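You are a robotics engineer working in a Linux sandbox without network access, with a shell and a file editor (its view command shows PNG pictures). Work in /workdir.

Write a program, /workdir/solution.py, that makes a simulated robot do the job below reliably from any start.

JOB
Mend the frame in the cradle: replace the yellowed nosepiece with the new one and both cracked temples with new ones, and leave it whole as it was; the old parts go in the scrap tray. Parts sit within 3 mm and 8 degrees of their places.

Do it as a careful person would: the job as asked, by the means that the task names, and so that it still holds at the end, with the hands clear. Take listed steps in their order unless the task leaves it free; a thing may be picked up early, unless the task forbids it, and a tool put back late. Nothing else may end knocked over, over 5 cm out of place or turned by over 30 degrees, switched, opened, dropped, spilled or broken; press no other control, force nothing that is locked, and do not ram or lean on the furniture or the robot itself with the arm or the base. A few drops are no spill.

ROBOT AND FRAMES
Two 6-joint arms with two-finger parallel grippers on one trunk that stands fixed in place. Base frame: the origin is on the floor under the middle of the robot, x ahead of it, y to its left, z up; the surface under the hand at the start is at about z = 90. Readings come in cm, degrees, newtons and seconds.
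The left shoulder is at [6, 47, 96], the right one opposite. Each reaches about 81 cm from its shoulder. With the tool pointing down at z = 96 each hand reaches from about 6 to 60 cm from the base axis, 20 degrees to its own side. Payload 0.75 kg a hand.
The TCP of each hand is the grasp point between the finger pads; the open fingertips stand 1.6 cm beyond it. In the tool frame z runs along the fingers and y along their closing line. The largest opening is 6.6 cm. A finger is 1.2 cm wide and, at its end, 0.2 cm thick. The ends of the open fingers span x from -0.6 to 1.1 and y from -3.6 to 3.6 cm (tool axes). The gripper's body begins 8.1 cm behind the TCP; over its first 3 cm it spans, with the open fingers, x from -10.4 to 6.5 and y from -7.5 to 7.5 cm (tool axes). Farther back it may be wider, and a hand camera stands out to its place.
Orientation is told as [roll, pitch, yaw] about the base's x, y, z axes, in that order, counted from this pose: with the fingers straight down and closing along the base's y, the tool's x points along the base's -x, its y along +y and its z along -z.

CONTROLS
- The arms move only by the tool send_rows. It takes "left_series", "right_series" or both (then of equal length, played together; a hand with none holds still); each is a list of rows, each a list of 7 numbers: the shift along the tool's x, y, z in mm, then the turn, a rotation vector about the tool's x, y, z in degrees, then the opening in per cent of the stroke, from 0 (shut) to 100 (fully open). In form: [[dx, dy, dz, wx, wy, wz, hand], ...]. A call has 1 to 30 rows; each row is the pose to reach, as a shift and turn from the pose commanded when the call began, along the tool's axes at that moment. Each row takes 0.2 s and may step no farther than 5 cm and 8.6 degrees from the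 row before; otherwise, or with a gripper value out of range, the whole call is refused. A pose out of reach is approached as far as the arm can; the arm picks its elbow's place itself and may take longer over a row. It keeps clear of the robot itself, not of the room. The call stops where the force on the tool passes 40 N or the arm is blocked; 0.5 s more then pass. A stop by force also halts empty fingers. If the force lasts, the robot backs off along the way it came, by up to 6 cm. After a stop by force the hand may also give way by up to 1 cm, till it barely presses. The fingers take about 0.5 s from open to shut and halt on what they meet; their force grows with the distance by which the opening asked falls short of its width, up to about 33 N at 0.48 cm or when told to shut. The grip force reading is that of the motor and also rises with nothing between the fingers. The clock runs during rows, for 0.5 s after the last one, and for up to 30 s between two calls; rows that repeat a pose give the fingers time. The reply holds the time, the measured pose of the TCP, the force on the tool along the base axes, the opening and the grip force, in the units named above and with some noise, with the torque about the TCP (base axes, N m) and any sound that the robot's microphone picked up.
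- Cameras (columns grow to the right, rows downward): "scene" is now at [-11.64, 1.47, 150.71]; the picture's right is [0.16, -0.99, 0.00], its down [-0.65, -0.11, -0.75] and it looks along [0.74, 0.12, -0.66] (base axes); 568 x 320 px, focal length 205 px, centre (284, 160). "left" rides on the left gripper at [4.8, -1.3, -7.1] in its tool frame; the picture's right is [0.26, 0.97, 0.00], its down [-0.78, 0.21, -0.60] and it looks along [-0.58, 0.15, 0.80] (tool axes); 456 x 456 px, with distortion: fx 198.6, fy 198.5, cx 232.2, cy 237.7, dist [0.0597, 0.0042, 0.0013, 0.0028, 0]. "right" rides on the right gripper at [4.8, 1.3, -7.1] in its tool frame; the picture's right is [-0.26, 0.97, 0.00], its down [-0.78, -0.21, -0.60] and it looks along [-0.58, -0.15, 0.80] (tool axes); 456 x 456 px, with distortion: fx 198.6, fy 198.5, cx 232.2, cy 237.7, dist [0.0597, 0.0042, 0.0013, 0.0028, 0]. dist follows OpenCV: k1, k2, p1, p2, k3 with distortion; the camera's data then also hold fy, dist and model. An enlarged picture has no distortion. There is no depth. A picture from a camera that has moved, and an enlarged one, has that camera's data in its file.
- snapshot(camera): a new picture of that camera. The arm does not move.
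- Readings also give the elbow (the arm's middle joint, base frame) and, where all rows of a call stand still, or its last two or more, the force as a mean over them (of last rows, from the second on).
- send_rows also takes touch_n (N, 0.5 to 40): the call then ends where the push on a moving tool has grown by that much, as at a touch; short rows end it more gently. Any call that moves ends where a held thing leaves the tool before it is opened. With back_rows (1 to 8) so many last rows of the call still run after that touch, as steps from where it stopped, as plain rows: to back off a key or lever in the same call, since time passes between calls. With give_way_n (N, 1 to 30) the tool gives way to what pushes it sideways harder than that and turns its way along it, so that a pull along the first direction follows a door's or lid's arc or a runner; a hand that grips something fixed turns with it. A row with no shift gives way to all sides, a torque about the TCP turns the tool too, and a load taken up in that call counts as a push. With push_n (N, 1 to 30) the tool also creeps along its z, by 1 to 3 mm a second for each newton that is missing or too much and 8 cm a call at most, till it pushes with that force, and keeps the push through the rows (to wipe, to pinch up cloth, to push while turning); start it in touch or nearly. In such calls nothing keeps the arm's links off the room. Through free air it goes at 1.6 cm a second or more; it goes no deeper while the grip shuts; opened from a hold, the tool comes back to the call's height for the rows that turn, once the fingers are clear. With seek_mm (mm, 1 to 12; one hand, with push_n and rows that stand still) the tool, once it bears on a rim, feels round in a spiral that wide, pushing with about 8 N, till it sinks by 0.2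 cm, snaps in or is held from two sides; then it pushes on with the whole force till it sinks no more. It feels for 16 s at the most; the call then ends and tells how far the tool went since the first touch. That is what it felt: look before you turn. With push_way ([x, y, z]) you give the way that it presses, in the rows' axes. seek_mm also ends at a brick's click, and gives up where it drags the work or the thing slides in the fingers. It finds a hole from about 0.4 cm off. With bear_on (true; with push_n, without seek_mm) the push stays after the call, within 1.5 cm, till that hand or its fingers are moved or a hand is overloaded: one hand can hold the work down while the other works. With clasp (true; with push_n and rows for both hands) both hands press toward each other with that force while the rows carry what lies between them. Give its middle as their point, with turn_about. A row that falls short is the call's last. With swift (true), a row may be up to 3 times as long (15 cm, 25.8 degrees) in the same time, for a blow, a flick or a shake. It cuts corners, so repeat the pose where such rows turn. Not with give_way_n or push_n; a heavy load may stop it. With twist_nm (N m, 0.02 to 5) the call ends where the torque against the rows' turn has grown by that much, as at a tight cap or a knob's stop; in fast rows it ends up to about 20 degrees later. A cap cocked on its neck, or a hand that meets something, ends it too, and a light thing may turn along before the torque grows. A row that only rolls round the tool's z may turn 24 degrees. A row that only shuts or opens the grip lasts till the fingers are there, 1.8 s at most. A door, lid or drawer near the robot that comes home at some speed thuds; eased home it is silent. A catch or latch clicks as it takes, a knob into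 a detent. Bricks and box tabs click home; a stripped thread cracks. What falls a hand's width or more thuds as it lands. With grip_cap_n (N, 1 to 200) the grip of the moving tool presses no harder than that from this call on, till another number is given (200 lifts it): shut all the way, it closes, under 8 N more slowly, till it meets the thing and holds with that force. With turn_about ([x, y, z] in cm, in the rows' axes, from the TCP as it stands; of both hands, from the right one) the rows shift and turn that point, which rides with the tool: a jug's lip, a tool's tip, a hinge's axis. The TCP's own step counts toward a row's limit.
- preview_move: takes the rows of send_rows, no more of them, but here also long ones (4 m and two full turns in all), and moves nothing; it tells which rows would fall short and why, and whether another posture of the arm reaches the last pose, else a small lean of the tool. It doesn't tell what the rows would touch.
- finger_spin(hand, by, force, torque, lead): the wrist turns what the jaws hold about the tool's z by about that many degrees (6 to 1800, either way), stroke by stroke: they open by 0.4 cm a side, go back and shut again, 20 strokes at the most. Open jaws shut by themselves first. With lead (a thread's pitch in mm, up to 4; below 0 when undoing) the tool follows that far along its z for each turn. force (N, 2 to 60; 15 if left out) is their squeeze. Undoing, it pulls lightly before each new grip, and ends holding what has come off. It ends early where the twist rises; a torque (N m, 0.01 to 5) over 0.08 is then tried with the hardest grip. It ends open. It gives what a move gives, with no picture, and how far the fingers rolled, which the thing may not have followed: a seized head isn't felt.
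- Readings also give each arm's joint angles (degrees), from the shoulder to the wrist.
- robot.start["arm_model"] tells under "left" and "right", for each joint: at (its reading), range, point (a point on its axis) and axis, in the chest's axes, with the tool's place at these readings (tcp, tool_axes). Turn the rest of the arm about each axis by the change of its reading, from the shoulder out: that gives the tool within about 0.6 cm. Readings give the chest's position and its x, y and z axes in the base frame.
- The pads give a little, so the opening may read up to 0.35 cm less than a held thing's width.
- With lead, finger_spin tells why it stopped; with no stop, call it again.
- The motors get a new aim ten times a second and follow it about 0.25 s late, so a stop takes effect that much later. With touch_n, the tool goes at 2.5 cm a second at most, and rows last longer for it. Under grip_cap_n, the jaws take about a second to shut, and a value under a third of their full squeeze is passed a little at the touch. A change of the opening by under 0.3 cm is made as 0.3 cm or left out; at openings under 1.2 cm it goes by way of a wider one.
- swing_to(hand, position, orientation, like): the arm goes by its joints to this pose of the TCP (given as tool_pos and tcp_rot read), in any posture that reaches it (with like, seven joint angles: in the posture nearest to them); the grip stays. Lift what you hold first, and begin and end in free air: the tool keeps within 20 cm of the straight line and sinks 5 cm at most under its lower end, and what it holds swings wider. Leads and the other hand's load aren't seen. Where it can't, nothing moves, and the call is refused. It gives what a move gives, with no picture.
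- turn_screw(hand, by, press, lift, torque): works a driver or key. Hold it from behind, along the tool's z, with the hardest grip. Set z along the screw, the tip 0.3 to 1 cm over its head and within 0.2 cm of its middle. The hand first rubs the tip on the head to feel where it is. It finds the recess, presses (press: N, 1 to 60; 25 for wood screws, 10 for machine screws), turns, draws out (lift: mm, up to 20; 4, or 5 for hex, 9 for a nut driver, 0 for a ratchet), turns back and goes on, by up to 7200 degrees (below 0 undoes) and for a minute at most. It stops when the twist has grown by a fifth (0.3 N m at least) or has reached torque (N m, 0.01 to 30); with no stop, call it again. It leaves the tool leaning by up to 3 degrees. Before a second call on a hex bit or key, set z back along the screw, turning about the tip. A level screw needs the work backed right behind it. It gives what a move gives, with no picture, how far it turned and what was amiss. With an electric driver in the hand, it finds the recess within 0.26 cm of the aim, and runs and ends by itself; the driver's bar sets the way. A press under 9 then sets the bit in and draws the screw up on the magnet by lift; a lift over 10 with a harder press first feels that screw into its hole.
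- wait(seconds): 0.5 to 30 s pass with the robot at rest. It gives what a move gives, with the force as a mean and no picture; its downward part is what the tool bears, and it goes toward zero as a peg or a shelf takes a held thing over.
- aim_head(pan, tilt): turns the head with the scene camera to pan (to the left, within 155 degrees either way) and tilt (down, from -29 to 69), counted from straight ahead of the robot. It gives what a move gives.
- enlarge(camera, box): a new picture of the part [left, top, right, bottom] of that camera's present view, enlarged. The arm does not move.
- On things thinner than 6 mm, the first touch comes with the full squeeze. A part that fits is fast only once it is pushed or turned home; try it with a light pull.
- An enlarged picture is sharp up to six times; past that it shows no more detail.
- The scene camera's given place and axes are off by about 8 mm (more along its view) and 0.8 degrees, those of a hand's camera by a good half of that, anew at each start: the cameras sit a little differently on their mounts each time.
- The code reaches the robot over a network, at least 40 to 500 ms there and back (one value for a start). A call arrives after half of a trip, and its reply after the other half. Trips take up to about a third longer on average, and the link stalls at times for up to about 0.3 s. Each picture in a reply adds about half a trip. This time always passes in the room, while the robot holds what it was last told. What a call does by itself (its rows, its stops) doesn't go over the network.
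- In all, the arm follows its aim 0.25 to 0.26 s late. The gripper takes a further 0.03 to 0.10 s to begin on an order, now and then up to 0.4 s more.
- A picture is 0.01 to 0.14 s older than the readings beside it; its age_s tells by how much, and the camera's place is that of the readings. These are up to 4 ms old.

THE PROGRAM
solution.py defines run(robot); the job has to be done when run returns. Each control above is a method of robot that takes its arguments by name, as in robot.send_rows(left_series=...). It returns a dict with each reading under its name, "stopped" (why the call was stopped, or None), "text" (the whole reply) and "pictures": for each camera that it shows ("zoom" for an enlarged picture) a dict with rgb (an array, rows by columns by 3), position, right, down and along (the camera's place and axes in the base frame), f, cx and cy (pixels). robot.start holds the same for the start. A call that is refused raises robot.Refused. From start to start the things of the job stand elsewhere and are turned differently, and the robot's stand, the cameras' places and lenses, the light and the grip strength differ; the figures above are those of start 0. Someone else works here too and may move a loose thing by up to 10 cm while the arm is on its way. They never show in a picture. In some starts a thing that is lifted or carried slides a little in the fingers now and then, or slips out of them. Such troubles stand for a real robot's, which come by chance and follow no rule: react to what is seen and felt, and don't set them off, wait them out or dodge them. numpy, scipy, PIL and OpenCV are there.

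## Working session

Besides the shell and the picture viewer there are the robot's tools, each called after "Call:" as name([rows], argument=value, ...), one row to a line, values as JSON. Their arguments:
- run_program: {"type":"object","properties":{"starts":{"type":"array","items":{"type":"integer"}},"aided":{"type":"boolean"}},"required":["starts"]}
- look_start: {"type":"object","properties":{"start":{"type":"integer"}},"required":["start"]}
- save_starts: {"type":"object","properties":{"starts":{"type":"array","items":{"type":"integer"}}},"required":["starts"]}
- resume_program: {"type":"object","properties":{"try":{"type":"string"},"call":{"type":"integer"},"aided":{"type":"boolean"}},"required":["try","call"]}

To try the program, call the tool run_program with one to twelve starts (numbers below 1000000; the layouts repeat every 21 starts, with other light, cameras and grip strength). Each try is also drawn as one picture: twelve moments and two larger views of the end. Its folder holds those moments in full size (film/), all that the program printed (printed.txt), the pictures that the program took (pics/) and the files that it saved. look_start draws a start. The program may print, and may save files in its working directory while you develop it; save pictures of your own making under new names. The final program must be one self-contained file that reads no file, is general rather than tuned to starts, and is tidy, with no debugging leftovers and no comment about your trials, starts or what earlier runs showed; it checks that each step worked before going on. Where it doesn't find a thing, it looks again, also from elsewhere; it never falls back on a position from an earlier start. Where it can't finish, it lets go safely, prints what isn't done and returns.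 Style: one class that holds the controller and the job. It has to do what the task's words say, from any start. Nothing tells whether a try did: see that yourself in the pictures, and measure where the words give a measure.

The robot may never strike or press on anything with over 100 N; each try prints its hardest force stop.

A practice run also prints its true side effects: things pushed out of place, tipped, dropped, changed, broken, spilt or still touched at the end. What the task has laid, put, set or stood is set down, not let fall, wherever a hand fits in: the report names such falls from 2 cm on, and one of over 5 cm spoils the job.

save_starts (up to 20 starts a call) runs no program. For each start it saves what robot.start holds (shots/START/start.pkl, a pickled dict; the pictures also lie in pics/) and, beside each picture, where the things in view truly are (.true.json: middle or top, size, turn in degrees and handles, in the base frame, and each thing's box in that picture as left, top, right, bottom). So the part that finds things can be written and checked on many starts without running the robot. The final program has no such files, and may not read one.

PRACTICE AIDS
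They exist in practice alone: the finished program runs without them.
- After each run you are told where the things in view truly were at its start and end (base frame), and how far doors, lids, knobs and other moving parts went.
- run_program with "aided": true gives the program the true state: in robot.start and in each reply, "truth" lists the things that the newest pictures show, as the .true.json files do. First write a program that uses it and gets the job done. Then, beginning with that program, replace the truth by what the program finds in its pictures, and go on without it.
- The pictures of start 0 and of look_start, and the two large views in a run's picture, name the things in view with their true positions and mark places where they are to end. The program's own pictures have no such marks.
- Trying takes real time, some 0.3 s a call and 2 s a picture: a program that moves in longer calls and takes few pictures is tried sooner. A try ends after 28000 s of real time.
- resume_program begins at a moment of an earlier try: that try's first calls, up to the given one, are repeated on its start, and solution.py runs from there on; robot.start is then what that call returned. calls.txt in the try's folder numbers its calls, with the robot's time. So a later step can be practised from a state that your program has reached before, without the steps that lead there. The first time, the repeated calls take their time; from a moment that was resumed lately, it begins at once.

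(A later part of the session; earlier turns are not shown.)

```bash
cd /workdir; cat src/a_geo.py src/b_shapes.py
```

```text
"""Mend the spectacle frame in the cradle: a new nosepiece and two new temples.

Lengths are in cm, angles in degrees, poses are 4 x 4 matrices.  The motors' readings are
off by centimetres and degrees, so every hand measures its own error against the work with
its camera before it touches anything.
"""
from itertools import islice, product
from types import SimpleNamespace as Bag

import cv2
import numpy as np
from scipy.ndimage import percentile_filter
from scipy.spatial.transform import Rotation

# ------------------------------------------------------------------------------ poses

X, Y, Z = np.eye(3)


def turn(vector):
    """Rotation matrices of rotation vectors."""
    vector = np.asarray(vector, float)
    matrix = Rotation.from_rotvec(vector.reshape(-1, 3), degrees=True).as_matrix()
    return matrix.reshape(vector.shape + (3,))


def about(axis, degrees):
    return turn(np.multiply.outer(degrees, axis))


def angle(R):
    return Rotation.from_matrix(R[:3, :3]).as_rotvec(degrees=True)


def pose(R=np.eye(3), p=(0, 0, 0)):
    T = np.zeros(np.broadcast_shapes(np.shape(R)[:-2], np.shape(p)[:-1]) + (4, 4))
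    T[..., :3, :3], T[..., :3, 3], T[..., 3, 3] = R, p, 1
    return T


def shift(p):
    return pose(p=p)


def inv(T):
    return np.linalg.inv(T)


def put(T, points):
    """The points as the pose, or each of a stack of poses, places them."""
    points = np.asarray(points, float)
    place = T[:3, 3] if T.ndim == 2 else T[:, None, :3, 3]
    return points @ np.swapaxes(T[..., :3, :3], -1, -2) + place


def length(v):
    return np.linalg.norm(v, axis=-1)


def heading(v):
    return np.degrees(np.arctan2(v[..., 1], v[..., 0]))


def lean(T):
    """How far the z axis of a pose is from upright."""
    return np.degrees(np.arccos(np.clip(T[..., 2, 2], -1, 1)))


def best_of(merit, count):
    """The indices of the highest merits, leaving out the impossible."""
    return [i for i in np.argsort(-merit)[:count] if merit[i] > -np.inf]


def spread_out(poses, merit, count):
    """The best few poses that aren't much alike."""
    chosen = []
    while len(chosen) < count and (merit > -np.inf).any():
        chosen.append(poses[merit.argmax()])
        unlike = length(put(poses, -8 * Z[None])[:, 0] - put(chosen[-1], -8 * Z))
        merit = np.where(unlike > 3.5, merit, -np.inf)
    return chosen


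# ------------------------------------------------------------------------------- arms

UPPER_ARM, FOREARM, WRIST, CRANK = 30.594, 30.0, 19.98, 11.31
LOWEST = np.array([-170, -95, 27, -168, 12, -170])
HIGHEST = np.array([170, 66, 160, 168, 120, 170])
SLACK = np.array([0.3, 0.65, 0.3, 0.25, 0.2, 0.25])     # half the dead band of each joint
STIFFNESS = np.array([135, 340, 400, 88, 130, 40])      # of each joint, N cm per degree
SHOULDER_JOINT, WRIST_JOINTS = np.array([(0, 1, 0, 0, 0, 0), (0, 0, 0, 1, 1, 0)])
STROKE, EMPTY = 6.6, 0.12                               # openings of the fingers
FINGERTIP = np.array([0.33, 0, 1.6])
FINGERS_DOWN = np.diag([-1.0, 1, -1])
STAND_OFF = shift(-3.5 * Z)                             # from a grip back along the fingers


def arm_model(name):
    """An arm as the robot believes it; the shoulder's place and the joints' errors are learnt."""
    side = 1 if name == "left" else -1
    axes = [(0.256 * side, 0.967, 0), (-0.776, 0.205 * side, -0.597), (-0.577, 0.153 * side, 0.802)]
    return Bag(name=name, side=side, shoulder=np.array([6, 47 * side, 96.0]), error=np.zeros(6),
               camera=pose(np.transpose(axes), (4.8, -1.3 * side, -7.1)))


def pointing(yaw, tilt, spin=0):
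    """Hand axes: the fingers lean by tilt towards yaw and are rolled by spin."""
    return about(Z, yaw) @ about(-Y, tilt) @ FINGERS_DOWN @ about(Z, spin)


def tips_at(point, R, depth=0):
    """The hand's pose whose fingertips reach past the point by depth."""
    return pose(R, point) @ shift(np.multiply.outer(depth, Z) - FINGERTIP)


def tips_on(point, R):
    """The hand's pose whose shut fingertips stand on the point with their lowest corner."""
    return pose(R, point) @ shift(np.multiply.outer(np.clip(3 * R[..., 2, 0], -0.45, 0.45), X) - FINGERTIP)


def joints_for(arm, T):
    """Inverse kinematics; a pose out of reach gives a straight elbow."""
    R = T[..., :3, :3]
    w = T[..., :3, 3] - WRIST * R[..., 2] - arm.shoulder
    cosine = ((w * w).sum(-1) - UPPER_ARM ** 2 - FOREARM ** 2) / (2 * UPPER_ARM * FOREARM)
    bend = np.arccos(np.clip(cosine, -1, 1))
    lift = np.arctan2(length(w[..., :2]), w[..., 2]) - np.arctan2(
        FOREARM * np.sin(bend), UPPER_ARM + FOREARM * np.cos(bend))
    lift, bend = np.degrees(lift), np.degrees(bend)
    M = np.swapaxes(about(Z, heading(w)) @ about(Y, lift + bend), -1, -2) @ R
    roll = heading(M[..., 2, :2] * (-1, 1))
    q = [heading(w), lift - CRANK, bend + CRANK, heading(M[..., 2]), lean(M), roll]
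    return np.stack(q, -1) - arm.error


def links_at(arm, q):
    """Forward kinematics: the poses of the forearm (at the elbow) and of the hand."""
    q = np.moveaxis(q + arm.error, -1, 0)
    waist = about(Z, q[0])
    elbow = arm.shoulder + UPPER_ARM * (waist @ about(Y, q[1] + CRANK))[..., 2]
    forearm = waist @ about(Y, q[1] + q[2]) @ about(Z, q[3])
    R = forearm @ about(Y, q[4]) @ about(Z, q[5])
    return pose(forearm, elbow), pose(R, elbow + FOREARM * forearm[..., 2] + WRIST * R[..., 2])


def hand_at(arm, q):
    return links_at(arm, q)[1]


def levers(arm, q, point):
    """Per degree of each joint: the shift of a point that rides with the hand, and the turn."""
    moves = hand_at(arm, q + 0.01 * np.eye(6)) @ inv(hand_at(arm, q))
    return np.array([np.r_[put(T, point) - point, angle(T)] for T in moves]).T * 100


def reserve(arm, T):
    """Degrees left to the nearest joint limit; below zero where the pose can't be taken."""
    q = joints_for(arm, T)
    return np.minimum(q - LOWEST, HIGHEST - q).min(-1)


# ------------------------------------------------------------------- solids and clearance

CORNERS = np.array(list(product((-1.0, 1.0), repeat=3)))
BEVELS = np.array([v / length(v) for v in (CORNERS[1:] + 1) / 2])
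EDGES = [(i, i | bit) for i in range(8) for bit in (1, 2, 4) if not i & bit]
FACES = np.array([[i for i in range(8) if bool(i & bit) == side][:3]
                  for bit in (1, 2, 4) for side in (False, True)])


def block(middle, size, bevel=0, R=np.eye(3)):
    """The corners of a box, with rounded edges if a bevel is given."""
    points = CORNERS * (np.array(size) / 2 - bevel)
    if bevel:
        points = (points[:, None] + CORNERS[:, None] * BEVELS * bevel * 1.04).reshape(-1, 3)
    return points @ R.T + middle


def span(x0, x1, y0, y1, z0, z1, bevel=0):
    low, high = np.array([x0, y0, z0]), np.array([x1, y1, z1])
    return block((low + high) / 2, high - low, bevel)


def wedge(back, front):
    """Corners between two rectangles, each given as x0, x1, y0, y1, z."""
    return np.array([(r[i], r[2 + j], r[4]) for i in (0, 1) for j in (0, 1) for r in (back, front)])


def placed(T, pieces):
    return [put(T, piece) for piece in pieces]


def solid(boxes):
    """Six-sided boxes as their planes, their corners and points along their edges."""
    boxes = np.array(boxes)
    a, b, c = np.moveaxis(boxes[:, FACES], 2, 0)
    normal = np.cross(b - a, c - a)
    normal *= (np.sign(((a - boxes.mean(1)[:, None]) * normal).sum(2)) / length(normal))[..., None]
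    planes = np.concatenate([normal, -(normal * a).sum(2, keepdims=True)], 2)
    edges = [np.linspace(box[i], box[j], int(min(length(box[i] - box[j]), 20) / 1.1) + 2)[1:-1]
             for box in boxes for i, j in EDGES]
    corners = boxes.reshape(-1, 3)
    return Bag(planes=planes.swapaxes(0, 1).astype("f4"), corners=corners,
               points=np.concatenate(edges + [corners]))


def distance(points, body):
    """The least distance of each row of points from a solid."""
    points = points.astype("f4")
    outside = points @ body.planes[0, :, :3].T + body.planes[0, :, 3]
    for plane in body.planes[1:]:
        np.maximum(outside, points @ plane[:, :3].T + plane[:, 3], out=outside)
    return outside.min((-1, -2))


def clearance(mover, poses, room):
    """The gap between the room and a solid at each of its poses."""
    chunks = np.array_split(poses, len(poses) // 40 + 1)
    return np.concatenate([np.minimum(distance(put(T, mover.points), room),
                                      distance(put(inv(T), room.corners), mover)) for T in chunks])


def blocked(a, b, body):
    """Whether the lines from the points a to the points b pass through a solid."""
    fa, fb = (np.einsum("...i,fmi->...fm", p.astype("f4"), body.planes[..., :3]) + body.planes[..., 3]
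              for p in np.broadcast_arrays(a, b))
    t = fa / np.where(fa == fb, 1, fa - fb)
    enter = np.where(fa > 0, np.where(fb > 0, 2, t), 0).max(-2)
    return (enter < np.where(fb > 0, t, 1).min(-2)).any(-1)


def fingertip_shape(gap):
    finger = wedge((-1.85, 1.75, 0.43, 2.15, -3), (-0.17, 0.83, 0, 0.15, 1.6)) + gap / 2 * Y
    return [finger, finger * (1, -1, 1)]


def hand_shape(arm, gap):
    """Everything of a hand behind its fingertips."""
    root = wedge((-2.8, 3, 0.4, 2.5, -7.5), (-1.85, 1.75, 0.43, 2.15, -3)) + gap / 2 * Y
    lens = -1.4 * arm.side
    return [root, root * (1, -1, 1),
            span(-2.6, 3.3, -7.6, 7.6, -10.4, -7.5), span(-3.7, 1.5, -2.1, 2.1, -14, -10),
            span(-10.7, -3.5, -2.3, 2.3, -14.4, -9.8), span(-2.8, 2.8, -3, 3, -22.5, -14),
            span(3.3, 6.6, lens - 1.3, lens + 1.3, -9.5, -6.9)]


FOREARM_SHAPE = span(-3, 3, -3, 3, 0, FOREARM + 2)


# ----------------------------------------------------------------------------- the work
# The origin of a thing is on the bench under its middle; that of a part is where its peg begins.

BENCH, LENS_TOP, NOSE_TOP, TRAY_FLOOR = 90.0, 1.5, 1.12, 0.4
SEATS = {"left": shift((0.8, 6.35, 2.48)), "right": shift((0.8, -6.35, 2.48)), "nose": shift((0.8, 0, 2.29))}
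HOLDERS = {"left": shift((4.5, 2.4, 1.6)), "right": shift((4.5, -2.4, 1.6))}
CRADLE_RIDGE = span(-2.7, -2.25, -5, 5, 1.2, 1.7)


def grid(*choices):
    """Every combination of the choices, as one array for each."""
    return np.array(list(product(*choices)), float).T


def both_sides(pieces):
    return pieces + [piece * (1, -1, 1) for piece in pieces]


def thing(name, colour, shape, bulk, marks, yaws, rests=(np.eye(4),), sure=0.5, **more):
    """Something on the bench: its shape is what is seen, its bulk what the arms keep clear of.

    Marks are points to aim cameras at, yaws and rests the ways in which it may lie, and sure is
    the share of its outline that has to match.
    """
    return Bag(name=name, colour=colour, shape=shape, bulk=bulk, marks=np.array(marks, float),
               yaws=yaws, rests=rests, rest=rests[0], sure=sure, at=None, handled=False, not_at=[], **more)


def others(things, without):
    return [thing for thing in things if all(thing is not other for other in without)]


def boxes_of(things, kind="bulk"):
    return [box for thing in things if thing.at is not None for box in placed(thing.at, getattr(thing, kind))]


def resting(shape, *turns):
    """The poses in which a shape lies on the bench when turned so."""
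    return [pose(R, -(np.concatenate(shape) @ R[2]).min() * Z) for R in turns]


def rim():
    """A lens's rim: a tube along a rounded rectangle, in convex pieces."""
    t, u = np.radians(np.arange(0, 361, 11.25)), np.radians(np.arange(0, 360, 22.5))
    way, half = np.c_[np.cos(t), np.sin(t), 0 * t], np.array([1.9, 2.35, 1])
    line, out = np.sign(way) * np.abs(way) ** 0.56 * half, np.sign(way) * np.abs(way) ** 1.44 / half
    rings = (line + (0, 3.3, 1.44))[:, None] + 0.24 * (
        (out / length(out)[:, None])[:, None] * np.cos(u)[:, None] + np.outer(np.sin(u), Z))
    return [np.r_[a, b] for a, b in zip(rings, rings[1:])]


def slab(half_x, half_y, radius, height):
    """A plate with rounded corners."""
    x, y, z, t = grid((-1, 1), (-1, 1), (0, height), np.radians(range(0, 91, 15)))
    return np.c_[x * (half_x - radius + radius * np.cos(t)), y * (half_y - radius + radius * np.sin(t)), z]


def spectacle_frame():
    hinge = [span(0.22, 1.38, 5.6, 6.8, 1.2, 1.8, 0.1), span(0.225, 1.375, 5.925, 6.775, 1.7, 2.48)]
    bridge = [span(0.34, 1.26, -1.1, 1.1, 1.2, 1.68, 0.08), span(0.42, 1.18, -0.525, 0.525, 1.6, 2.28)]
    cradle = [span(-3.2, 3.2, -9.8, 9.8, 0, 0.5), span(-3.2, 3.2, -7.8, 7.8, 0, 1.7)]
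    marks = [(1.9 * np.cos(a), side * (3.3 + 2.4 * np.sin(a)), 1.7)
             for side in (1, -1) for a in np.radians(range(0, 360, 36))] + [(0.8, 6.9, 1.7), (0.8, -6.9, 1.7)]
    return thing("frame", "blue", both_sides(rim() + hinge) + bridge, cradle + both_sides(hinge[1:]),
                 marks, range(-30, 31, 10), sure=0.4)


def scrap_tray():
    walls = both_sides([span(-9.5, 9.5, 5.1, 5.5, 0, 3.5)])
    walls += [span(x - 0.2, x + 0.2, -5.5, 5.5, 0, 3.5) for x in (-9.3, 9.3)]
    marks = np.c_[grid((-9.5, -3, 3, 9.5), (-5.5, 5.5), (3.5,)).T]
    return thing("scrap tray", "red", [slab(9.5, 5.5, 1, 3.5)], walls, marks, range(-90, 90, 10))


def spares_board():
    holders = both_sides([span(3.65, 5.35, 1.9, 2.9, 0.8, 3.4)]) + [span(-4.6, -2.4, -1.1, 1.1, 0.8, 2.2)]
    marks = np.c_[grid((-7, 0, 7), (-5, 5), (0.8,)).T]
    return thing("spares board", "green", [slab(7, 5, 0.75, 0.8)], [span(-7, 7, -5, 5, 0, 0.8)] + holders,
                 marks, range(-90, 90, 10))


def temple(name, colour, seat):
    """A temple, gripped by the faces or the edges of its shank."""
    shape = [wedge((-0.555, 0.555, -0.195, 0.195, 0), (-0.34, 0.34, -0.195, 0.195, 10.18)),
             block((-1.22, 0, 11.61), (0.86, 0.39, 3.55), 0, about(Y, -32.5)),
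             span(-0.29, 0.29, -0.14, 0.14, -0.58, 0.1)]
    marks = [(0, 0, z) for z in (-0.58, 1, 2.5, 7, 10)] + [(-2.2, 0, 13.2)]
    height, yaw, skew, tilt, spin = grid((3.5, 4.5, 6, 8), range(0, 360, 90), (0, -12, 12), range(30, 96, 8), (0, 180))
    by_edges = yaw % 180 > 0
    grips = tips_at(np.outer(height, Z), pointing(yaw + skew, tilt, spin), np.where(by_edges, 0.65, 0.85))
    y, way, yaw, slope, roll = grid((-2, 0, 2), (0, 180), (-15, 0, 15), (75, 90, 105), range(0, 360, 30))
    middle = np.array([-0.7, 0, 6.5])
    scrapped = pose(about(Z, way + yaw) @ about(Y, slope) @ about(Z, roll), np.outer(y, Y)) @ shift(-middle)
    return thing(name, colour, shape, shape, marks, range(0, 360, 10), resting(shape, about(X, 90), about(X, -90)),
                 seat=seat, peg=0.58, top=None, near_peg=np.array(marks[:3]), middle=middle, opening=2.2, grips=grips, scrapped=scrapped,
                 grip_cost=0.03 * height + 0.03 * np.abs(skew) + 0.004 * np.abs(tilt - 65),
                 fit_cost=np.where((skew == 0) & (spin == 0), 0.1 * height + 1.4 * by_edges, np.inf))


def nosepiece(name, colour):
    """A nosepiece, gripped across its wings or from the end of a wing to the back of its bar."""
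    def pieces(bevel):
        wing = block((-0.625, 0.754, 0.6), (2.08, 0.455, 1.02), 0.8 * bevel, about(Z, -13))
        return [span(-0.4, 0.4, -0.83, 0.83, 0, 1.12, bevel), *both_sides([wing]),
                span(-0.15, 0.15, -0.29, 0.29, -0.5, 0.1)]

    marks = [(0, 0, -0.5), *np.concatenate(both_sides([np.array([(0.3, 0.7, 1.1), (-1.6, 1, 1.1), (-1.6, 1, 0.1)])]))]
    yaw, tilt, bank, spin = grid((0, 180), (*range(0, 65, 8), 120, 135, 150), (0, -10, 10), (0, 180))
    across = tips_at(np.array([-0.55, 0, 0.6]), about(X, bank) @ pointing(yaw, tilt, spin), 0.35)
    grip_cost, fit_cost = 0.004 * tilt + 0.04 * np.abs(bank), np.where(tilt < 90, 0.03 * np.abs(bank), np.inf)
    side, skew, tilt, bank, spin = grid((1, -1), (0, 13, 24), range(0, 65, 8), (0, -10, 10, 20), (0, 180))
    along = tips_at(np.c_[0 * side - 0.62, -0.72 * side, 0 * side + 0.6],
                    about(Y, bank) @ pointing(side * (90 + skew), tilt, spin), 0.35)
    grip_cost = np.r_[grip_cost, 0.3 + 0.004 * tilt + 0.025 * np.abs(bank) + 0.01 * np.abs(skew - 10)]
    x, y, yaw, slope, roll = grid((-4, 0, 4), (-2, 0, 2), range(0, 360, 30), (-30, 0, 30), (-40, 0, 40))
    middle = np.array([-0.6, 0, 0.5])
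    scrapped = pose(about(Z, yaw) @ about(Y, slope) @ about(X, roll), np.c_[x, y, 0 * x]) @ shift(-middle)
    rests = resting(pieces(0.12), *(about(Y, pitch) @ about(X, roll) for pitch, roll in (
        (-20, 0), (90, 0), (5, 41), (5, -41), (11, 90), (11, -90), (-90, 0), (0, 180))))
    return thing(name, colour, pieces(0.24), pieces(0), marks, range(0, 360, 15), rests,
                 seat="nose", peg=0.5, top=NOSE_TOP, near_peg=np.array(marks), middle=middle, opening=3.2, grips=np.r_[across, along], scrapped=scrapped,
                 grip_cost=grip_cost, fit_cost=np.r_[fit_cost, np.full(len(along), np.inf)])
```

```bash
cd /workdir; cat src/d_core.py src/f_plan.py
```

```text
# ------------------------------------------------------------------------------- the job


class Mender:
    """The controller and the job.  A step that goes wrong raises RuntimeError and is tried again."""

    def __init__(self, robot):
        self.robot = robot
        self.now = dict(robot.start)
        self.lenses = dict(robot.start["pictures"])
        self.sounds = ""
        self.left, self.right = self.arms = [arm_model(name) for name in ("left", "right")]
        for arm, other in zip(self.arms, self.arms[::-1]):
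            arm.other, arm.believed = other, arm_model(arm.name)
            arm.doubt = np.diag(np.square([1.5, 1, 1.2, 3, 2, 2, 1, 1, 0.3]))   # of errors and shoulder
            arm.checked_at = self.joints(arm)       # joint angles at the last measurement
            arm.mount = np.eye(4)                   # error of the camera's place in the hand
            arm.slack = SLACK.copy()
            arm.lead = np.zeros(6)                  # how far each joint's command is ahead
            arm.opening = STROKE
            arm.load = None                         # the part in the hand
        self.frame, self.tray, self.board = spectacle_frame(), scrap_tray(), spares_board()
        self.old = [temple("cracked left temple", "pale blue", "left"),
                    temple("cracked right temple", "pale blue", "right"), nosepiece("yellowed nosepiece", "yellow")]
        self.new = [nosepiece("new nosepiece", "white"),
                    temple("new right temple", "blue", "right"), temple("new left temple", "blue", "left")]
        self.parts = self.old + self.new
        for part, place in zip(self.parts, ("seat", "seat", "seat", "bench", "board", "board")):
            part.place = place
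        self.bench = Bag(name="bench", at=shift(BENCH * Z), bulk=[span(15, 100, -90, 90, -10, 0)])
        self.clutter = Bag(name="clutter", at=shift(BENCH * Z), bulk=[span(24, 100, -90, 90, 0, 16)])

    # ---- readings

    def call(self, control, **arguments):
        reply = getattr(self.robot, control)(**arguments)
        self.now.update(reply)
        self.sounds += "".join(line for line in reply["text"].splitlines() if line.startswith("heard"))
        for arm in self.arms:
            if arm.load and self.gap(arm) < EMPTY:
                part = self.unload(arm, "bench")
                part.at, arm.lead = None, np.zeros(6) if reply.get("stopped") else arm.lead
                raise RuntimeError(f"the {part.name} slipped out of the {arm.name} hand")
        return reply

    def reading(self, arm):
        R = Rotation.from_euler("xyz", self.now[arm.name + "_tcp_rot"], degrees=True).as_matrix()
        return pose(R @ FINGERS_DOWN, self.now[arm.name + "_tool_pos"])

    def joints(self, arm):
        return joints_for(arm.believed, self.reading(arm))

    def hand(self, arm):
        return hand_at(arm, self.joints(arm))

    def gap(self, arm):
        return self.now[arm.name + "_finger_gap"]

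    def held(self, arm):
        """The pose of the part in a hand."""
        return self.hand(arm) @ arm.load.in_hand

    def load(self, arm, part):
        """Count a part as held; a temple squares up between the pads."""
        part.in_hand = inv(self.hand(arm)) @ part.at
        if not part.top:
            part.in_hand = part.in_hand @ pose(about(Z, (heading(part.in_hand[1]) + 45) % 90 - 45))
        arm.load, part.at, part.place, part.handled, part.not_at = part, None, "hand", True, []

    def unload(self, arm, place):
        part = arm.load
        part.at, part.place, arm.load = self.held(arm), place, None
        return part

    def seat(self, part):
        return self.frame.at @ SEATS[part.seat]

    # ---- motion

    def send(self, arm, steps, **options):
        """Rows to poses that are given in the axes of the hand's last command."""
        share = float(100 * arm.opening / STROKE)
        rows = [[*map(float, T[:3, 3] * 10), *map(float, angle(T)), share] for T in steps]
        return self.call("send_rows", **{arm.name + "_series": rows}, **options)

    def command(self, arm, aims, **options):
        """Command these joint angles, one set to a row; tells whether nothing stopped them."""
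        origin = hand_at(arm.believed, self.joints(arm) + arm.lead)
        reply = self.send(arm, inv(origin) @ hand_at(arm.believed, np.array(aims)), **options)
        arm.lead = np.zeros(6) if reply["stopped"] else aims[-1] - self.joints(arm)
        return not reply["stopped"]

    def play(self, arm, path, free=True, **options):
        """Follow joint angles, commanding each joint ahead by its dead band, which free moves learn."""
        for part in np.array_split(path, (len(path) + 29) // 30):
            begin, before = self.joints(arm), arm.lead
            lead, anchor, aims = before, begin, []
            for q in part:
                moves = np.abs(q - anchor) > (0.04, 0.04, 0.05, 0.1, 0.1, 0.1)
                lead = np.where(moves, np.sign(q - anchor) * arm.slack, lead)
                anchor = np.where(moves, q, anchor)
                aims.append(anchor + lead)
            if not self.command(arm, aims, **options):
                return False
            end = self.joints(arm)
            went = (end - begin) * np.sign(lead) > 0.15
            if free and np.abs(end - begin).max() < 12:
                short = np.clip((anchor - end) * np.sign(lead), -0.5, 0.5)
                turned = went & (lead * before < -0.8 * arm.slack ** 2)
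                arm.slack = np.clip(arm.slack + 0.15 * turned * short, 0.4 * SLACK, 2 * SLACK)
            arm.lead = np.clip(np.where(went, lead * 2, arm.lead), -arm.slack, arm.slack)
        return True

    def line(self, arm, goal, step=1.5, **options):
        """Move straight to a pose."""
        T = self.hand(arm)
        way, swing = goal[:3, 3] - T[:3, 3], angle(goal @ inv(T))
        t = np.linspace(0, 1, int(max(length(way) / step, length(swing) / 4)) + 2)[1:, None]
        poses = pose(turn(t * swing) @ T[:3, :3], T[:3, 3] + t * way)
        return self.play(arm, joints_for(arm, poses), **options)

    def settle(self, arm, goal, within, tries=2):
        """Move straight to a pose and correct until the fingertips are there."""
        for _ in range(tries):
            if not self.line(arm, goal):
                raise RuntimeError(f"the {arm.name} hand was stopped on its way")
            if length(put(self.hand(arm), FINGERTIP) - put(goal, FINGERTIP)) < within:
                return

    def reach_with(self, arm, joints, point, goal):
        """The change of some joints that takes a point of the hand nearest to the goal, and their levers."""
        here = put(self.hand(arm), point)
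        lever = levers(arm, self.joints(arm), here)[:3] * joints
        return np.linalg.solve(lever.T @ lever + 0.001 * np.eye(6), lever.T @ (goal - here)), lever

    def trim(self, arm, point, goal, within, later=0):
        """Correct sideways with the wrist while the big joints rest, since their jerks are the larger.

        What the joints in later can do is left for them.
        """
        self.command(arm, [self.joints(arm) + arm.lead * WRIST_JOINTS])
        self.misses = []  #DEV
        for _ in range(8):
            arm.lead *= WRIST_JOINTS
            change, lever = self.reach_with(arm, WRIST_JOINTS + later, point, goal)
            self.misses.append(length(lever[:2] @ (change * WRIST_JOINTS)))  #DEV
            if length(lever[:2] @ (change * WRIST_JOINTS)) < within:
                return
            self.play(arm, [self.joints(arm) + change * WRIST_JOINTS])

    def descend(self, arm, T, beyond):
        """Go down to a pose or a touch; the joints' friction alone can pass for a light one."""
        for touch in 4, 8:
            if put(self.hand(arm), FINGERTIP)[2] > put(T, FINGERTIP)[2] + 0.25:
                self.line(arm, shift(-beyond * Z) @ T, 0.4, free=False, touch_n=touch)

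    def bear(self, arm, goal, point, force, rows=2):
        """Hold a pose and wind the joints up so that a point exerts the force."""
        q, begin = joints_for(arm, goal), self.joints(arm) + arm.lead
        wind = np.degrees(force @ levers(arm, q, put(goal, point))[:3]) / STIFFNESS
        rows = max(rows, len(self.between(arm, begin, q + wind)))
        return self.command(arm, np.linspace(begin, q + wind, rows + 1)[1:])

    def fingers(self, arm, opening):
        if opening != arm.opening:
            arm.opening = opening
            self.send(arm, [np.eye(4)] * 2)

    # ---- keeping clear

    def body(self, arm, opening=None):
        """The boxes of a hand, of its fingertips and of its load, in the hand's axes."""
        opening = self.gap(arm) if opening is None else opening
        load = placed(arm.load.in_hand, arm.load.bulk) if arm.load else []
        return hand_shape(arm, opening) + fingertip_shape(opening) + load

    def bulk(self, arm, T=None, opening=None):
        """The boxes of a hand and its forearm in the room."""
        forearm, T = links_at(arm, self.joints(arm) if T is None else joints_for(arm, T))
        return placed(T, self.body(arm, opening)) + [put(forearm, FOREARM_SHAPE)]

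    def room(self, *without):
        return boxes_of(others([self.bench, self.clutter, self.frame, self.tray, self.board, *self.parts], without))

    def gaps(self, arm, q, body, room):
        """The clearance of the hand and its forearm at each row of joint angles."""
        forearm, T = links_at(arm, q)
        axis = put(forearm, np.outer(np.arange(0, FOREARM + 1, 3), Z))
        return np.minimum(clearance(body, T, room), distance(axis, room) - 3.5)

    def free_space(self, arm, poses, body, room, moves=()):
        """The clearance at each pose; -inf where it, or a move from it, is out of reach."""
        gaps = np.full(len(poses), -np.inf)
        if len(poses):
            good = np.min([reserve(arm, shift(move) @ poses) for move in (0 * Z, *moves)], 0) > 1
            if good.any():
                gaps[good] = self.gaps(arm, joints_for(arm, poses[good]), solid(body), solid(room))
        return gaps

    def between(self, arm, a, b):
        """Joint angles from a to b in steps that make good rows."""
        T = hand_at(arm, np.linspace(a, b, 9))
        way = length(np.diff(T[:, :3, 3], axis=0)).max()
        swing = max(length(angle(U @ inv(V))) for U, V in zip(T[1:], T))
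        return np.linspace(a, b, int(8 * max(way / 2.8, swing / 6, np.abs(b - a).max() / 64)) + 2)[1:]

    def route(self, arm, goal, margin, sideways):
        """Joint angles of a way to the goal that keeps the margin, except near its ends."""
        body, room = solid(self.body(arm)), solid(self.room() + self.bulk(arm.other))
        ends = np.array([self.joints(arm), joints_for(arm, goal)])
        poses, tight = hand_at(arm, ends), self.gaps(arm, ends, body, room)
        known = {}

        def free(a, b):
            if (*a, *b) not in known:
                q = np.linspace(a, b, 2 * len(self.between(arm, a, b)) + 1)
                away = length(hand_at(arm, q)[:, None, :3, 3] - poses[:, :3, 3])
                need = np.minimum((tight - 0.2 + 0.04 * margin * away).min(1), margin)
                known[(*a, *b)] = (self.gaps(arm, q, body, room) >= need).all()
            return known[(*a, *b)]

        stops = []
        for q, T in zip(ends, poses):
            inward = (arm.shoulder - T[:3, 3]) * (1, 1, 0) / length(arm.shoulder - T[:3, 3])
            aside = [0 * Z, 9 * inward] + [sideways * v for v in (X, -X, Y, -Y) if sideways]
            near = np.array([shift(up * Z - back * T[:3, 2] + way) @ T
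                             for up, back, way in product((0, 5, 11, 19), (0, 5, 11), aside)])[1:]
            stops.append([q, *joints_for(arm, near[reserve(arm, near) > -3])])
        ways = [np.array([ends[0], a, b, ends[1]]) for a, b in product(*stops)]
        for way in sorted(ways, key=lambda w: length(np.diff(w, axis=0) * (3, 3, 2, 1, 1, 0.5)).sum()):
            if free(*way[:2]) and free(*way[2:]) and free(*way[1:3]):
                return np.concatenate([self.between(arm, a, b) for a, b in zip(way, way[1:])])
        return None

    def travel(self, arm, goal):
        """Go to a pose in free air round everything that is known."""
        for margin, sideways in (3.5, 0), (2.2, 0), (2.2, 4), (1.2, 2):
            path = self.route(arm, goal, margin, sideways)
            if path is not None:
                if not self.play(arm, path):
                    raise RuntimeError(f"the {arm.name} arm was stopped on its way")
                return
        raise RuntimeError(f"the {arm.name} arm has no free way")

    def park(self, *arms):
        """Take the hands out of the way and out of the head's view."""
        for arm in arms:
            T = pose(pointing(-45 * arm.side, 10), (26, 38 * arm.side, BENCH + 28))
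            if length(self.hand(arm)[:3, 3] - T[:3, 3]) > 6:
                self.travel(arm, T)

    # ---- choosing poses

    def clear_at(self, arm, poses, opening, near, moves=(2.5 * Z,)):
        """The clearance at poses where the fingertips are meant to come close to the things in near."""
        hand, tips = hand_shape(arm, opening), fingertip_shape(opening)
        gaps = self.free_space(arm, poses, hand + tips, self.room(self.bench, *near), moves)
        good = (gaps > 0) & (put(poses, np.concatenate(tips))[..., 2].min(1) > BENCH + 0.1)
        gaps[good] = np.minimum(gaps[good], 0.7 + self.free_space(arm, poses[good], hand, boxes_of([self.bench, *near])))
        return np.where(good, gaps, -np.inf)

    def merits(self, arm, part, at, which, near):
        """How good each of the chosen grips is with the part at that pose; -inf where it can't be had."""
        poses, merit = at @ part.grips[which], np.full(len(part.grips), -np.inf)
        near = [Bag(at=at, bulk=part.bulk), *near]
        stood, part.at = part.at, None
        gaps = self.clear_at(arm, poses, part.opening, near)
        good = gaps > 0.3
        gaps[good] = np.minimum(gaps[good], self.clear_at(arm, poses[good] @ STAND_OFF, part.opening, near, ()) - 0.3)
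        part.at = stood
        merit[which] = np.where(gaps > 0.3, np.minimum(gaps, 2) - 0.04 * np.maximum(15 - reserve(arm, poses), 0), -np.inf)
        return merit

    def sweep(self, arm, T, part):
        """The boxes that a hand fills while it goes to a part and lifts it."""
        return [box for U in (T, shift(3 * Z) @ T, shift(6 * Z) @ T, T @ STAND_OFF) for box in self.bulk(arm, U, part.opening)]

    def holds(self, arm, part, ways, sweep=None):
        """Ways to press the frame down while a part is pulled, rated, the best first.

        A way is a point on a lens, or in the middle for the nosepiece, and the hand's three angles.
        On the nosepiece the fingers lie flat and reach over its bar, or they would wedge in its wings;
        on a lens they stand on a corner, since it clings to their edge.
        """
        x, y, yaw, tilt, spin = ways
        nose = [other for other in others(self.parts, [part]) if other.seat == "nose" and other.place == "seat"]
        on_nose = np.abs(y) < 2
        points = np.c_[np.clip(x, -0.4, 0.8), np.clip(y, -4.4, 4.4), 0 * x + LENS_TOP]
        points[on_nose] = put(SEATS["nose"], NOSE_TOP * Z)
        edges = np.array([(-1.9, 0), (1.9, 0), (0, -6.7), (0, 6.7)])        # that the frame would tip over
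        lever = ((length(edges) ** 2 - edges @ SEATS[part.seat][:2, 3])
                 / (length(edges) ** 2 - points[:, :2] @ edges.T)).max(1)
        points += on_nose[:, None] * (about(Z, yaw) @ (0.55, 0, -0.1))
        poses = self.frame.at @ tips_on(points, pointing(yaw, tilt, spin))
        gaps = np.full(len(poses), -np.inf)
        for some, near in (~on_nose & (np.abs(poses[:, 2, 0]) > 0.5), []), (on_nose & (tilt > 50) & bool(nose), nose):
            some = some & (lever < 2.5) & (tilt < 71)
            gaps[some] = self.clear_at(arm, poses[some], 0, [self.frame, *near])
        if sweep:
            some = gaps > 0
            gaps[some] = np.minimum(gaps[some], 0.7 * self.free_space(arm, poses[some], self.body(arm, 0), sweep))
        merit = (np.minimum(gaps, 2) + 2 * np.minimum(gaps - 1.1, 0) - lever - 0.008 * tilt - 0.3 * on_nose
                 - 0.05 * np.maximum(12 - reserve(arm, poses), 0))
        return [Bag(way=ways[:, i], hold=poses[i], lever=lever[i], gap=gaps[i], merit=merit[i])
                for i in best_of(merit, len(merit))]

    def drop_pose(self, arm, part, in_hand, floor=None):
        """The hand's pose that lays the part lowest on a floor, or in the scrap tray, and its height there."""
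        floor = self.tray.at @ shift(TRAY_FLOOR * Z) if floor is None else floor
        poses = floor @ part.scrapped @ inv(in_hand)
        body = hand_shape(arm, part.opening) + fingertip_shape(part.opening) + placed(in_hand, part.bulk)
        poses = shift(np.outer(floor[2, 3] + 0.4 - put(poses, np.concatenate(body))[..., 2].min(1), Z)) @ poses
        for lift in 0, 0.7, 1.5:
            T = shift(lift * Z) @ poses
            gaps = self.free_space(arm, T, body, self.room(self.bench, part), (6 * Z,))
            height = put(T @ in_hand, [part.middle])[:, 0, 2] - floor[2, 3]
            cost = np.where(gaps > 1, height - 0.5 * np.minimum(gaps, 2.5), np.inf)
            if cost.min() < np.inf:
                return T[cost.argmin()], height[cost.argmin()]
        return None, np.inf

    def nearest_arm(self, point):
        return min(self.arms, key=lambda arm: length(arm.shoulder - point))

    def plan_pull(self, part):
        """The grip by which the hand near the tray pulls the part, and where the other one holds the frame."""
        arm, random = self.nearest_arm(self.tray.at[:3, 3]), np.random.default_rng(0)
        merit = self.merits(arm, part, part.at, slice(None), [self.frame]) - part.grip_cost

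        def paired(grip, ways):
            holds = self.holds(arm.other, part, np.transpose(ways), self.sweep(arm, part.at @ part.grips[grip], part))
            return [Bag(arm=arm, grip=grip, ways=np.array([hold.way for hold in holds[:15]]),
                        score=merit[grip] + best.merit, **vars(best)) for best in holds[:1]]

        ways = []
        for y in -4, -3.3, -2.4, 0, 2.4, 3.3, 4:
            holds = self.holds(arm.other, part, grid((0.4,), (y,), range(-90, 106, 15), range(67, 11, -9 if y else -4), range(0, 360, 30)))
            ways += [hold.way for hold in holds[:600:1 + min(len(holds), 600) // 120]]
        plans = [plan for grip in best_of(merit, 30 if ways else 0) for plan in paired(grip, ways)]
        best = Bag(score=-np.inf)
        for plan in sorted(plans, key=lambda plan: -plan.score)[:8]:
            for spread in 1, 0.7, 0.5, 0.3:
                scatter = spread * random.normal(size=(10, *plan.ways.shape)) * (0.3, 0.3, 7, 4, 12)
                plan, = paired(plan.grip, np.vstack([plan.ways, *(plan.ways + scatter)]))
            if plan.gap > 0.55 and plan.score > best.score:
                height = self.drop_pose(arm, part, inv(part.grips[plan.grip]))[1]
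                plan.score -= 0.5 * max(height - 1.5, 0) if height < 4 else np.inf
                best = max(best, plan, key=lambda plan: plan.score)
        if best.score == -np.inf:
            raise RuntimeError(f"there is no way to pull the {part.name}")
        return best

    def prospects(self, arm, part):
        """How good each grip is for taking the part to where it belongs."""
        if any(part is old for old in self.old):
            return np.full(len(part.grips), 2.0 if arm is self.nearest_arm(self.tray.at[:3, 3]) else -np.inf)
        merit = self.merits(arm, part, self.seat(part), part.fit_cost < np.inf, [self.frame]) - part.fit_cost
        good = merit > -np.inf
        poses, points = self.seat(part) @ part.grips[good], put(self.frame.at, self.frame.marks)
        shown = np.min([self.in_sight(arm, shift(up * Z) @ poses, points, boxes_of([self.clutter, *self.parts]), 1).mean(1)
                        for up in (0, 3)], 0)
        merit[good] -= np.where(shown > 0.2, 2 * np.maximum(0.6 - shown, 0), np.inf)
        return merit

    def free_spots(self, part, rest):
        """Poses in which a part can lie on the bench, well clear of everything."""
        x, y, yaw = grid((-8, 8), range(-12, 13, 4), range(0, 360, 30))
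        spots = np.array([lying(part, rest, a, put(self.frame.at, (b, c, 0))) for a, b, c in zip(yaw, x, y)])
        return spots[clearance(solid(part.bulk), spots, solid(self.room(self.bench, part))) > 2]

    def plan_fetch(self, part):
        """Which hand takes the part with which grip, and where it first lays it for a better grip, if it must."""
        picks = [self.merits(arm, part, part.at, slice(None), []) - part.grip_cost for arm in self.arms]
        ends = [self.prospects(arm, part) for arm in self.arms]
        plans = [Bag(arm=arm, grip=i, spot=None, score=pick[i] + end[i])
                 for arm, pick, end in zip(self.arms, picks, ends) for i in best_of(pick + end, 1)]
        for rest, good_enough in zip(part.rests, (2, -np.inf)):
            if part.place != "bench" or any(plan.score > good_enough for plan in plans):
                break
            for spot in self.free_spots(part, rest):
                onward = max((self.merits(arm, part, spot, best_of(end, 20), []) - part.grip_cost + end).max()
                             for arm, end in zip(self.arms, ends))
                for arm, pick in zip(self.arms, picks):
                    if onward - 1.5 > max([plan.score for plan in plans], default=-np.inf):
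                        both = np.minimum(pick, self.merits(arm, part, spot, best_of(pick, 40), []) - part.grip_cost)
                        plans += [Bag(arm=arm, grip=i, spot=spot, score=onward + both[i] - 3.3) for i in best_of(both, 1)]
        return max(plans, key=lambda plan: plan.score, default=Bag(score=-np.inf))

    def ease(self, first, second):
        """How well two spare parts can be fitted in this order."""
        score = self.plan_fetch(first).score
        stood, first.at = first.at, self.seat(first)
        score = min(score, self.plan_fetch(second).score)
        first.at = stood
        return score

    def lookouts(self, arm, T):
        """Poses from which the other hand sees the part go in, across this hand's line of sight."""
        part, other = arm.load, arm.other
        at = T @ part.in_hand
        yaw, tilt, spin, far = grid(range(-140, 141, 15), range(10, 61, 10), (0, -35, 35, 180), (14, 18, 23, 29))
        aim = 0.6 * put(at, part.middle / 3) + 0.4 * put(self.frame.at, LENS_TOP * Z)
        poses = self.watching(other, aim, pointing(yaw, tilt, spin), far)
        gaps = self.free_space(other, poses, self.body(other), self.room() + self.sweep(arm, T, part))
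        poses, gaps = poses[gaps > 1.5], gaps[gaps > 1.5]
        screens = self.bulk(arm, T)[:9]
        frame_seen = self.frame_in_sight(other, poses, screens).mean(1)
        part_seen = self.in_sight(other, poses, put(at, part.near_peg), self.room(self.bench, self.frame) + screens)
        mine, theirs = at[:3, 3] - (T @ arm.camera)[:3, 3], at[:3, 3] - (poses @ other.camera)[:, :3, 3]
        across = length(np.cross(mine / length(mine), theirs / length(theirs)[:, None]))
        return spread_out(poses, np.minimum(frame_seen, 0.7) + part_seen.mean(1) + 0.5 * part_seen[:, 0] + 1.5 * across
                          + 0.1 * np.minimum(gaps, 3.5) - 0.03 * length(theirs), 3)
```

```bash
cd /workdir; cat src/e_see.py
```

```text
    # ---- seeing

    def enlarge(self, camera, uv, border):
        size = np.array(self.lenses[camera]["rgb"].shape[1::-1])
        low, high = np.clip(uv.min(0), 0, size), np.clip(uv.max(0), 0, size)
        half = size / 2 * np.clip(((high - low + 2 * border) / size).max(), 1 / 6, 1)
        middle = np.clip((low + high) / 2, half, size - half)
        box = [int(v) for v in np.r_[middle - half, middle + half]]
        return self.call("enlarge", camera=camera, box=box)["pictures"]["zoom"]

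    def look(self, arm, points, border=14):
        """An enlarged picture that takes in the points, from a hand or (with None) from the head."""
        if arm is None:
            view = view_of(self.enlarge("scene", pixels(view_of(self.lenses["scene"]), points), border / 2))
            view.hide, view.from_head = self.bulk(self.left) + self.bulk(self.right), True
            return view
        lens, T = self.lenses[arm.name], self.hand(arm)
        local = put(inv(T @ arm.mount @ arm.camera), points)
        uv = local[:, :2] / np.maximum(local[:, 2:], 0.5)
        uv = uv * (1 + lens["dist"][0] * np.minimum((uv * uv).sum(1, keepdims=True), 3))
        picture = self.enlarge(arm.name, uv * lens["f"] + (lens["cx"], lens["cy"]), border)
        view = view_of(picture, T @ arm.mount @ inv(self.reading(arm)))
        mine, theirs = self.bulk(arm), self.bulk(arm.other)
        view.hide = mine[:2] + mine[7:9] + theirs[:9]
        return view

    def in_sight(self, arm, poses, points, screens, opening=None):
        """For each pose of a hand, which of the points its camera sees past the screens."""
        camera, own = arm.mount @ arm.camera, self.body(arm, opening)
        local = put(inv(poses @ camera), points)
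        return ((np.abs(local[..., :2]) < 0.98 * local[..., 2:]).all(-1)
                & ~blocked(camera[:3, 3], put(inv(poses), points), solid(own[:3] + own[7:9]))
                & ~blocked((poses @ camera)[:, None, :3, 3], points, solid(screens)))

    def watching(self, arm, point, R, far):
        """The hand's pose that shows a point from that far, clear of the fingers."""
        ahead = arm.camera[:3, 3] + np.multiply.outer(far, [-0.2, 0.08 * arm.side, 0.976])
        return pose(R, point) @ shift(-ahead)

    def small_things(self, *without):
        """The boxes of the parts, loose, fitted or held."""
        return boxes_of(others(self.parts, without)) + [box for arm in self.arms if arm.load for box in self.bulk(arm)[9:-1]]

    def accounted_for(self, *without):
        """The boxes and shapes of all that is known to stand on the bench, but for the tray's floor."""
        things = others([self.frame, self.tray, self.board], without)
        return boxes_of(things) + boxes_of(others(things, [self.tray]), "shape") + self.small_things(*without)

    # ---- measuring the hands

    def calibrate(self, arm):
        """Measure where the camera sits from the open fingers in its picture."""
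        T, shape = self.hand(arm), fingertip_shape(self.gap(arm))
        view = self.look(arm, put(T, [FINGERTIP + 3.3 * Y, FINGERTIP - 3.3 * Y]), 45)
        view.hide, view.T = [], inv(T) @ view.T
        trials = near_and_far(view, np.eye(4), FINGERTIP, (0,), np.arange(0.8, 1.21, 0.025))
        rough = slide(shape, trials, view, "black", view.f / 5)[0]
        seen = fit(shape, shift(put(rough, FINGERTIP) - FINGERTIP), [view], "black",
                   (1, 1, 1, 0.3, 0.3, 0.3), prior=np.eye(4), pivot=view.T[:3, 3])
        if seen.share > 0.5:
            arm.mount = inv(seen.T) @ arm.mount
        return seen.share > 0.5

    def learn(self, arm, true_hand, point, noise):
        """Kalman step for the arm's errors, from its pose as measured against a point of the work."""
        q = self.joints(arm)
        drift = np.minimum(0.03 + 0.01 * np.abs(q - arm.checked_at).max(), 0.35)
        doubt = arm.doubt + np.diag(np.square([0.3 * drift] + [drift] * 5 + [0.05] * 3))
        H = np.c_[levers(arm, q, point), np.eye(6, 3)]
        noise = noise + np.diag(np.square([0.015, 0.015, 0.015, 0.15, 0.3, 0.15]))
        gain = doubt @ H.T @ np.linalg.inv(H @ doubt @ H.T + noise)
        change = np.zeros(9)
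        for _ in range(3):
            move = true_hand @ inv(self.hand(arm))
            step = gain @ (np.r_[put(move, point) - point, angle(move)] + H @ change) - change
            arm.error, arm.shoulder, change = arm.error + step[:6], arm.shoulder + step[6:], change + step
        arm.doubt, arm.checked_at = doubt - gain @ H @ doubt, q

    def frame_in_sight(self, arm, poses, screens):
        points = put(self.frame.at, self.frame.marks)
        return self.in_sight(arm, poses, points, self.room(self.bench, self.frame) + screens)

    def locate(self, arm, rough=True):
        """Measure the hand against the frame; returns the corrected view, or None."""
        frame = self.frame
        seen = self.frame_in_sight(arm, self.hand(arm)[None], self.bulk(arm.other))[0]
        marks = frame.marks[seen] if seen.sum() > 5 else frame.marks
        view = self.look(arm, put(frame.at, marks), 30 if rough else 14)
        T, screens, middle = frame.at, view.hide, put(frame.at, marks.mean(0))
        view.hide = screens + [put(T, CRADLE_RIDGE)] + self.small_things()
        if rough:
            T = slide(frame.shape, near_and_far(view, T, middle), view, "blue", view.f / 5)[0]
        seen = fit(frame.shape, T, [view], "blue", (2, 2, 2, 6, 6, 6) if rough else (0.4, 0.4, 0.4, 1, 1, 1),
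                   pivot=marks.mean(0))
        if seen.share < 0.55 or seen.count < 80:
            return None
        move = frame.at @ inv(seen.T)
        self.learn(arm, move @ self.hand(arm), middle, seen.doubt)
        view.T, view.hide = move @ view.T, placed(move, screens)
        return view

    def take_bearings(self, arm, near):
        """Measure the hand against the frame in a posture like the one it is about to work in."""
        back, up, aside, pitch = grid((3, 6, 9, 13), (0, 2.5, 6), (0, -4, 4), (0, -15, 15))
        R = near[:3, :3] @ about(Y, pitch)
        poses = pose(R, near[:3, 3] - back[:, None] * R[..., 2] + np.outer(up, Z) + aside[:, None] * R[..., 1])
        gaps = self.free_space(arm, poses, self.body(arm), self.room() + self.bulk(arm.other))
        shown = self.frame_in_sight(arm, poses, self.bulk(arm.other)).mean(1)
        merit = (np.minimum(shown, 0.7) + 0.1 * np.minimum(gaps, 3)
                 - 0.008 * length(poses[:, :3, 3] - near[:3, 3]) - 0.004 * np.abs(pitch))
        for T in spread_out(poses, np.where(gaps > 1.2, merit, -np.inf), 4):
            self.travel(arm, T)
            if self.locate(arm):
                return
        raise RuntimeError(f"the {arm.name} hand's camera doesn't find the frame")

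    def first_bearings(self, arm):
        """Measure the hand against the frame from so high up that its unknown error does no harm."""
        yaw, tilt, far = grid(range(-90, 91, 15), range(0, 61, 10), (28, 33))
        poses = self.watching(arm, put(self.frame.at, LENS_TOP * Z), pointing(yaw, tilt), far)
        gaps = self.free_space(arm, poses, self.body(arm), self.room() + self.bulk(arm.other))
        shown = self.frame_in_sight(arm, poses, self.bulk(arm.other)).mean(1)
        merit = shown + 0.2 * np.minimum(gaps, 6) - 0.01 * far - 0.02 * np.maximum(15 - reserve(arm, poses), 0)
        for T in spread_out(poses, np.where(gaps > 3.5, merit, -np.inf), 4):
            self.travel(arm, T)
            if self.locate(arm):
                return
        raise RuntimeError(f"the {arm.name} hand's camera doesn't find the frame")

    # ---- finding things

    def note(self, thing, seen):
        """Take over the pose of a thing, and of the parts that it carries, if it was seen well."""
        if seen.share < thing.sure or seen.count < 15:
            return False
        thing.at, thing.rest = seen.T, getattr(seen, "rest", thing.rest)
        for part in self.parts:
            if part.place == "seat" and thing is self.frame:
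                part.at = self.seat(part)
            if part.place == "board" and thing is self.board:
                part.at = thing.at @ HOLDERS[part.seat]
        return True

    def close_up(self, arm, thing, points):
        view = self.look(arm, points)
        view.hide += self.small_things(thing)
        return view

    def recognise(self, arm, thing, reach=0):
        """Look whether a thing is where it was, or within reach of there."""
        points = put(thing.at, thing.marks)
        view = self.close_up(arm, thing, np.concatenate([points + reach * way for way in (X, -X, Y, -Y)]))
        return self.note(thing, match(view, thing, points.mean(0), reach) if reach
                         else refit(view, thing, thing.rest, thing.at, 0.5))

    def scan(self, arm, thing, points):
        """Look for a thing wherever its colour shows between the points."""
        view = self.look(arm, points, 0)
        view.hide += self.accounted_for(thing)
        radius = length(thing.marks - thing.marks.mean(0)).max()
        best = Bag(share=0, count=0)
        for middle in islice(blobs(view, thing.colour, radius, points), 8):
            if arm is None and any(length(middle - place) < 2 for place in thing.not_at):
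                continue
            view = self.close_up(arm, thing, middle + (radius + 1) * np.array([X, -X, Y, -Y]))
            best = max(best, match(view, thing, middle, 1 + radius / 2), key=worth)
            if best.share > thing.sure + 0.15:
                break
        return self.note(thing, best)

    def work_place(self):
        """The corners of the part of the bench where things are looked for."""
        x, y, z = grid((-1, 1), (-1, 1), (BENCH,))
        if self.frame.at is None:
            return np.c_[42 + 18 * x, 45 * y, z]
        return np.c_[16 * x - 2, 31 * y, 0 * z] + self.frame.at[:3, 3]

    def overviews(self, arm, points, far):
        """Poses from which a hand's camera looks steeply down on the points, the best first."""
        yaw, tilt, spin, far = grid(range(-150, 181, 30), range(0, 51, 10), (0, 180), (far, 1.3 * far, 1.7 * far))
        poses = self.watching(arm, points.mean(0), pointing(yaw, tilt, spin), far)
        gaps = self.free_space(arm, poses, self.body(arm), self.room() + self.bulk(arm.other))
        poses, gaps = poses[gaps > 1.5], gaps[gaps > 1.5]
        sight = (poses @ arm.camera)[:, :3, 3] - points.mean(0)
        screens = [box for box in self.room(self.bench) if distance(points[None], solid([box]))[0] > 0.2]
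        shown = self.in_sight(arm, poses, points, screens).mean(1)
        return spread_out(poses, 2 * shown + 2 * sight[:, 2] / length(sight) - 0.02 * length(sight)
                          + 0.1 * np.minimum(gaps, 4) - 0.002 * np.abs(joints_for(arm, poses) - self.joints(arm)).max(1), 3)

    def search(self, thing):
        """Look for a thing all over the work place: from the head, then from the hands."""
        self.park(*self.arms)
        thing.at = None
        if self.scan(None, thing, self.work_place()):
            return
        for y, x in product((0, -12, 12, -24, 24), (7, -7)):
            points = self.frame.at[:3, 3] + np.c_[grid((x - 8, x + 8), (y - 8, y + 8), (0,)).T]
            arm = self.nearest_arm(points.mean(0))
            self.park(arm.other)
            for T in self.overviews(arm, points, 24)[:1]:
                self.travel(arm, T)
                if self.scan(arm, thing, points):
                    return
        raise RuntimeError(f"the {thing.name} isn't found")

    def inspect(self, arm, thing):
        """Measure a thing from close by with the hand that is to take from it."""
        self.park(arm.other)
        points = put(thing.at, thing.marks)
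        for T in self.overviews(arm, points, 13 + length(points - points.mean(0)).max()):
            self.travel(arm, T)
            if self.recognise(arm, thing, 1.5):
                return True
            if self.scan(arm, thing, points.mean(0) + 12 * np.array([X, -X, Y, -Y])):
                return False
        thing.not_at.append(points.mean(0))
        self.search(thing)
        return False

    def survey(self):
        """Get to know the cameras, the arms and the bench."""
        known = [self.calibrate(arm) for arm in self.arms]
        self.park(*self.arms)
        for tilt in 50, 40, 58:
            self.call("aim_head", pan=0, tilt=tilt)
            self.lenses["scene"] = self.call("snapshot", camera="scene")["pictures"]["scene"]
            if self.scan(None, self.frame, self.work_place()):
                break
        else:
            raise RuntimeError("the frame isn't found")
        for thing in self.board, self.tray, self.new[0]:
            self.scan(None, thing, self.work_place())
        self.map_clutter()
        for arm, calibrated in zip(self.arms, known):
            if not calibrated and not self.calibrate(arm):
                raise RuntimeError(f"the {arm.name} hand's camera doesn't find its fingers")
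            self.first_bearings(arm)
            self.park(arm)

    def map_clutter(self):
        """Box in whatever else lies behind the cradle, and keep out of the back of the bench."""
        x, y, _ = self.frame.at[:3, 3]
        view = self.look(None, np.c_[grid((x + 5, x + 24), (y - 40, y + 40), (BENCH,)).T], 0)
        view.hide += self.accounted_for() + boxes_of([self.tray], "shape")
        self.clutter.bulk = [span(x + 24, 100, -90, 90, 0, 30)]
        for colour in "red", "blue", "black":
            for patch in patches(view, colour):
                low, high = patch.min(0), patch.max(0)
                if x + 6 < low[0] < x + 22 and low[1] < y + 45 and high[1] > y - 35:
                    self.clutter.bulk.append(span(low[0] - 0.3, high[0], low[1], high[1], 0, 5))
```

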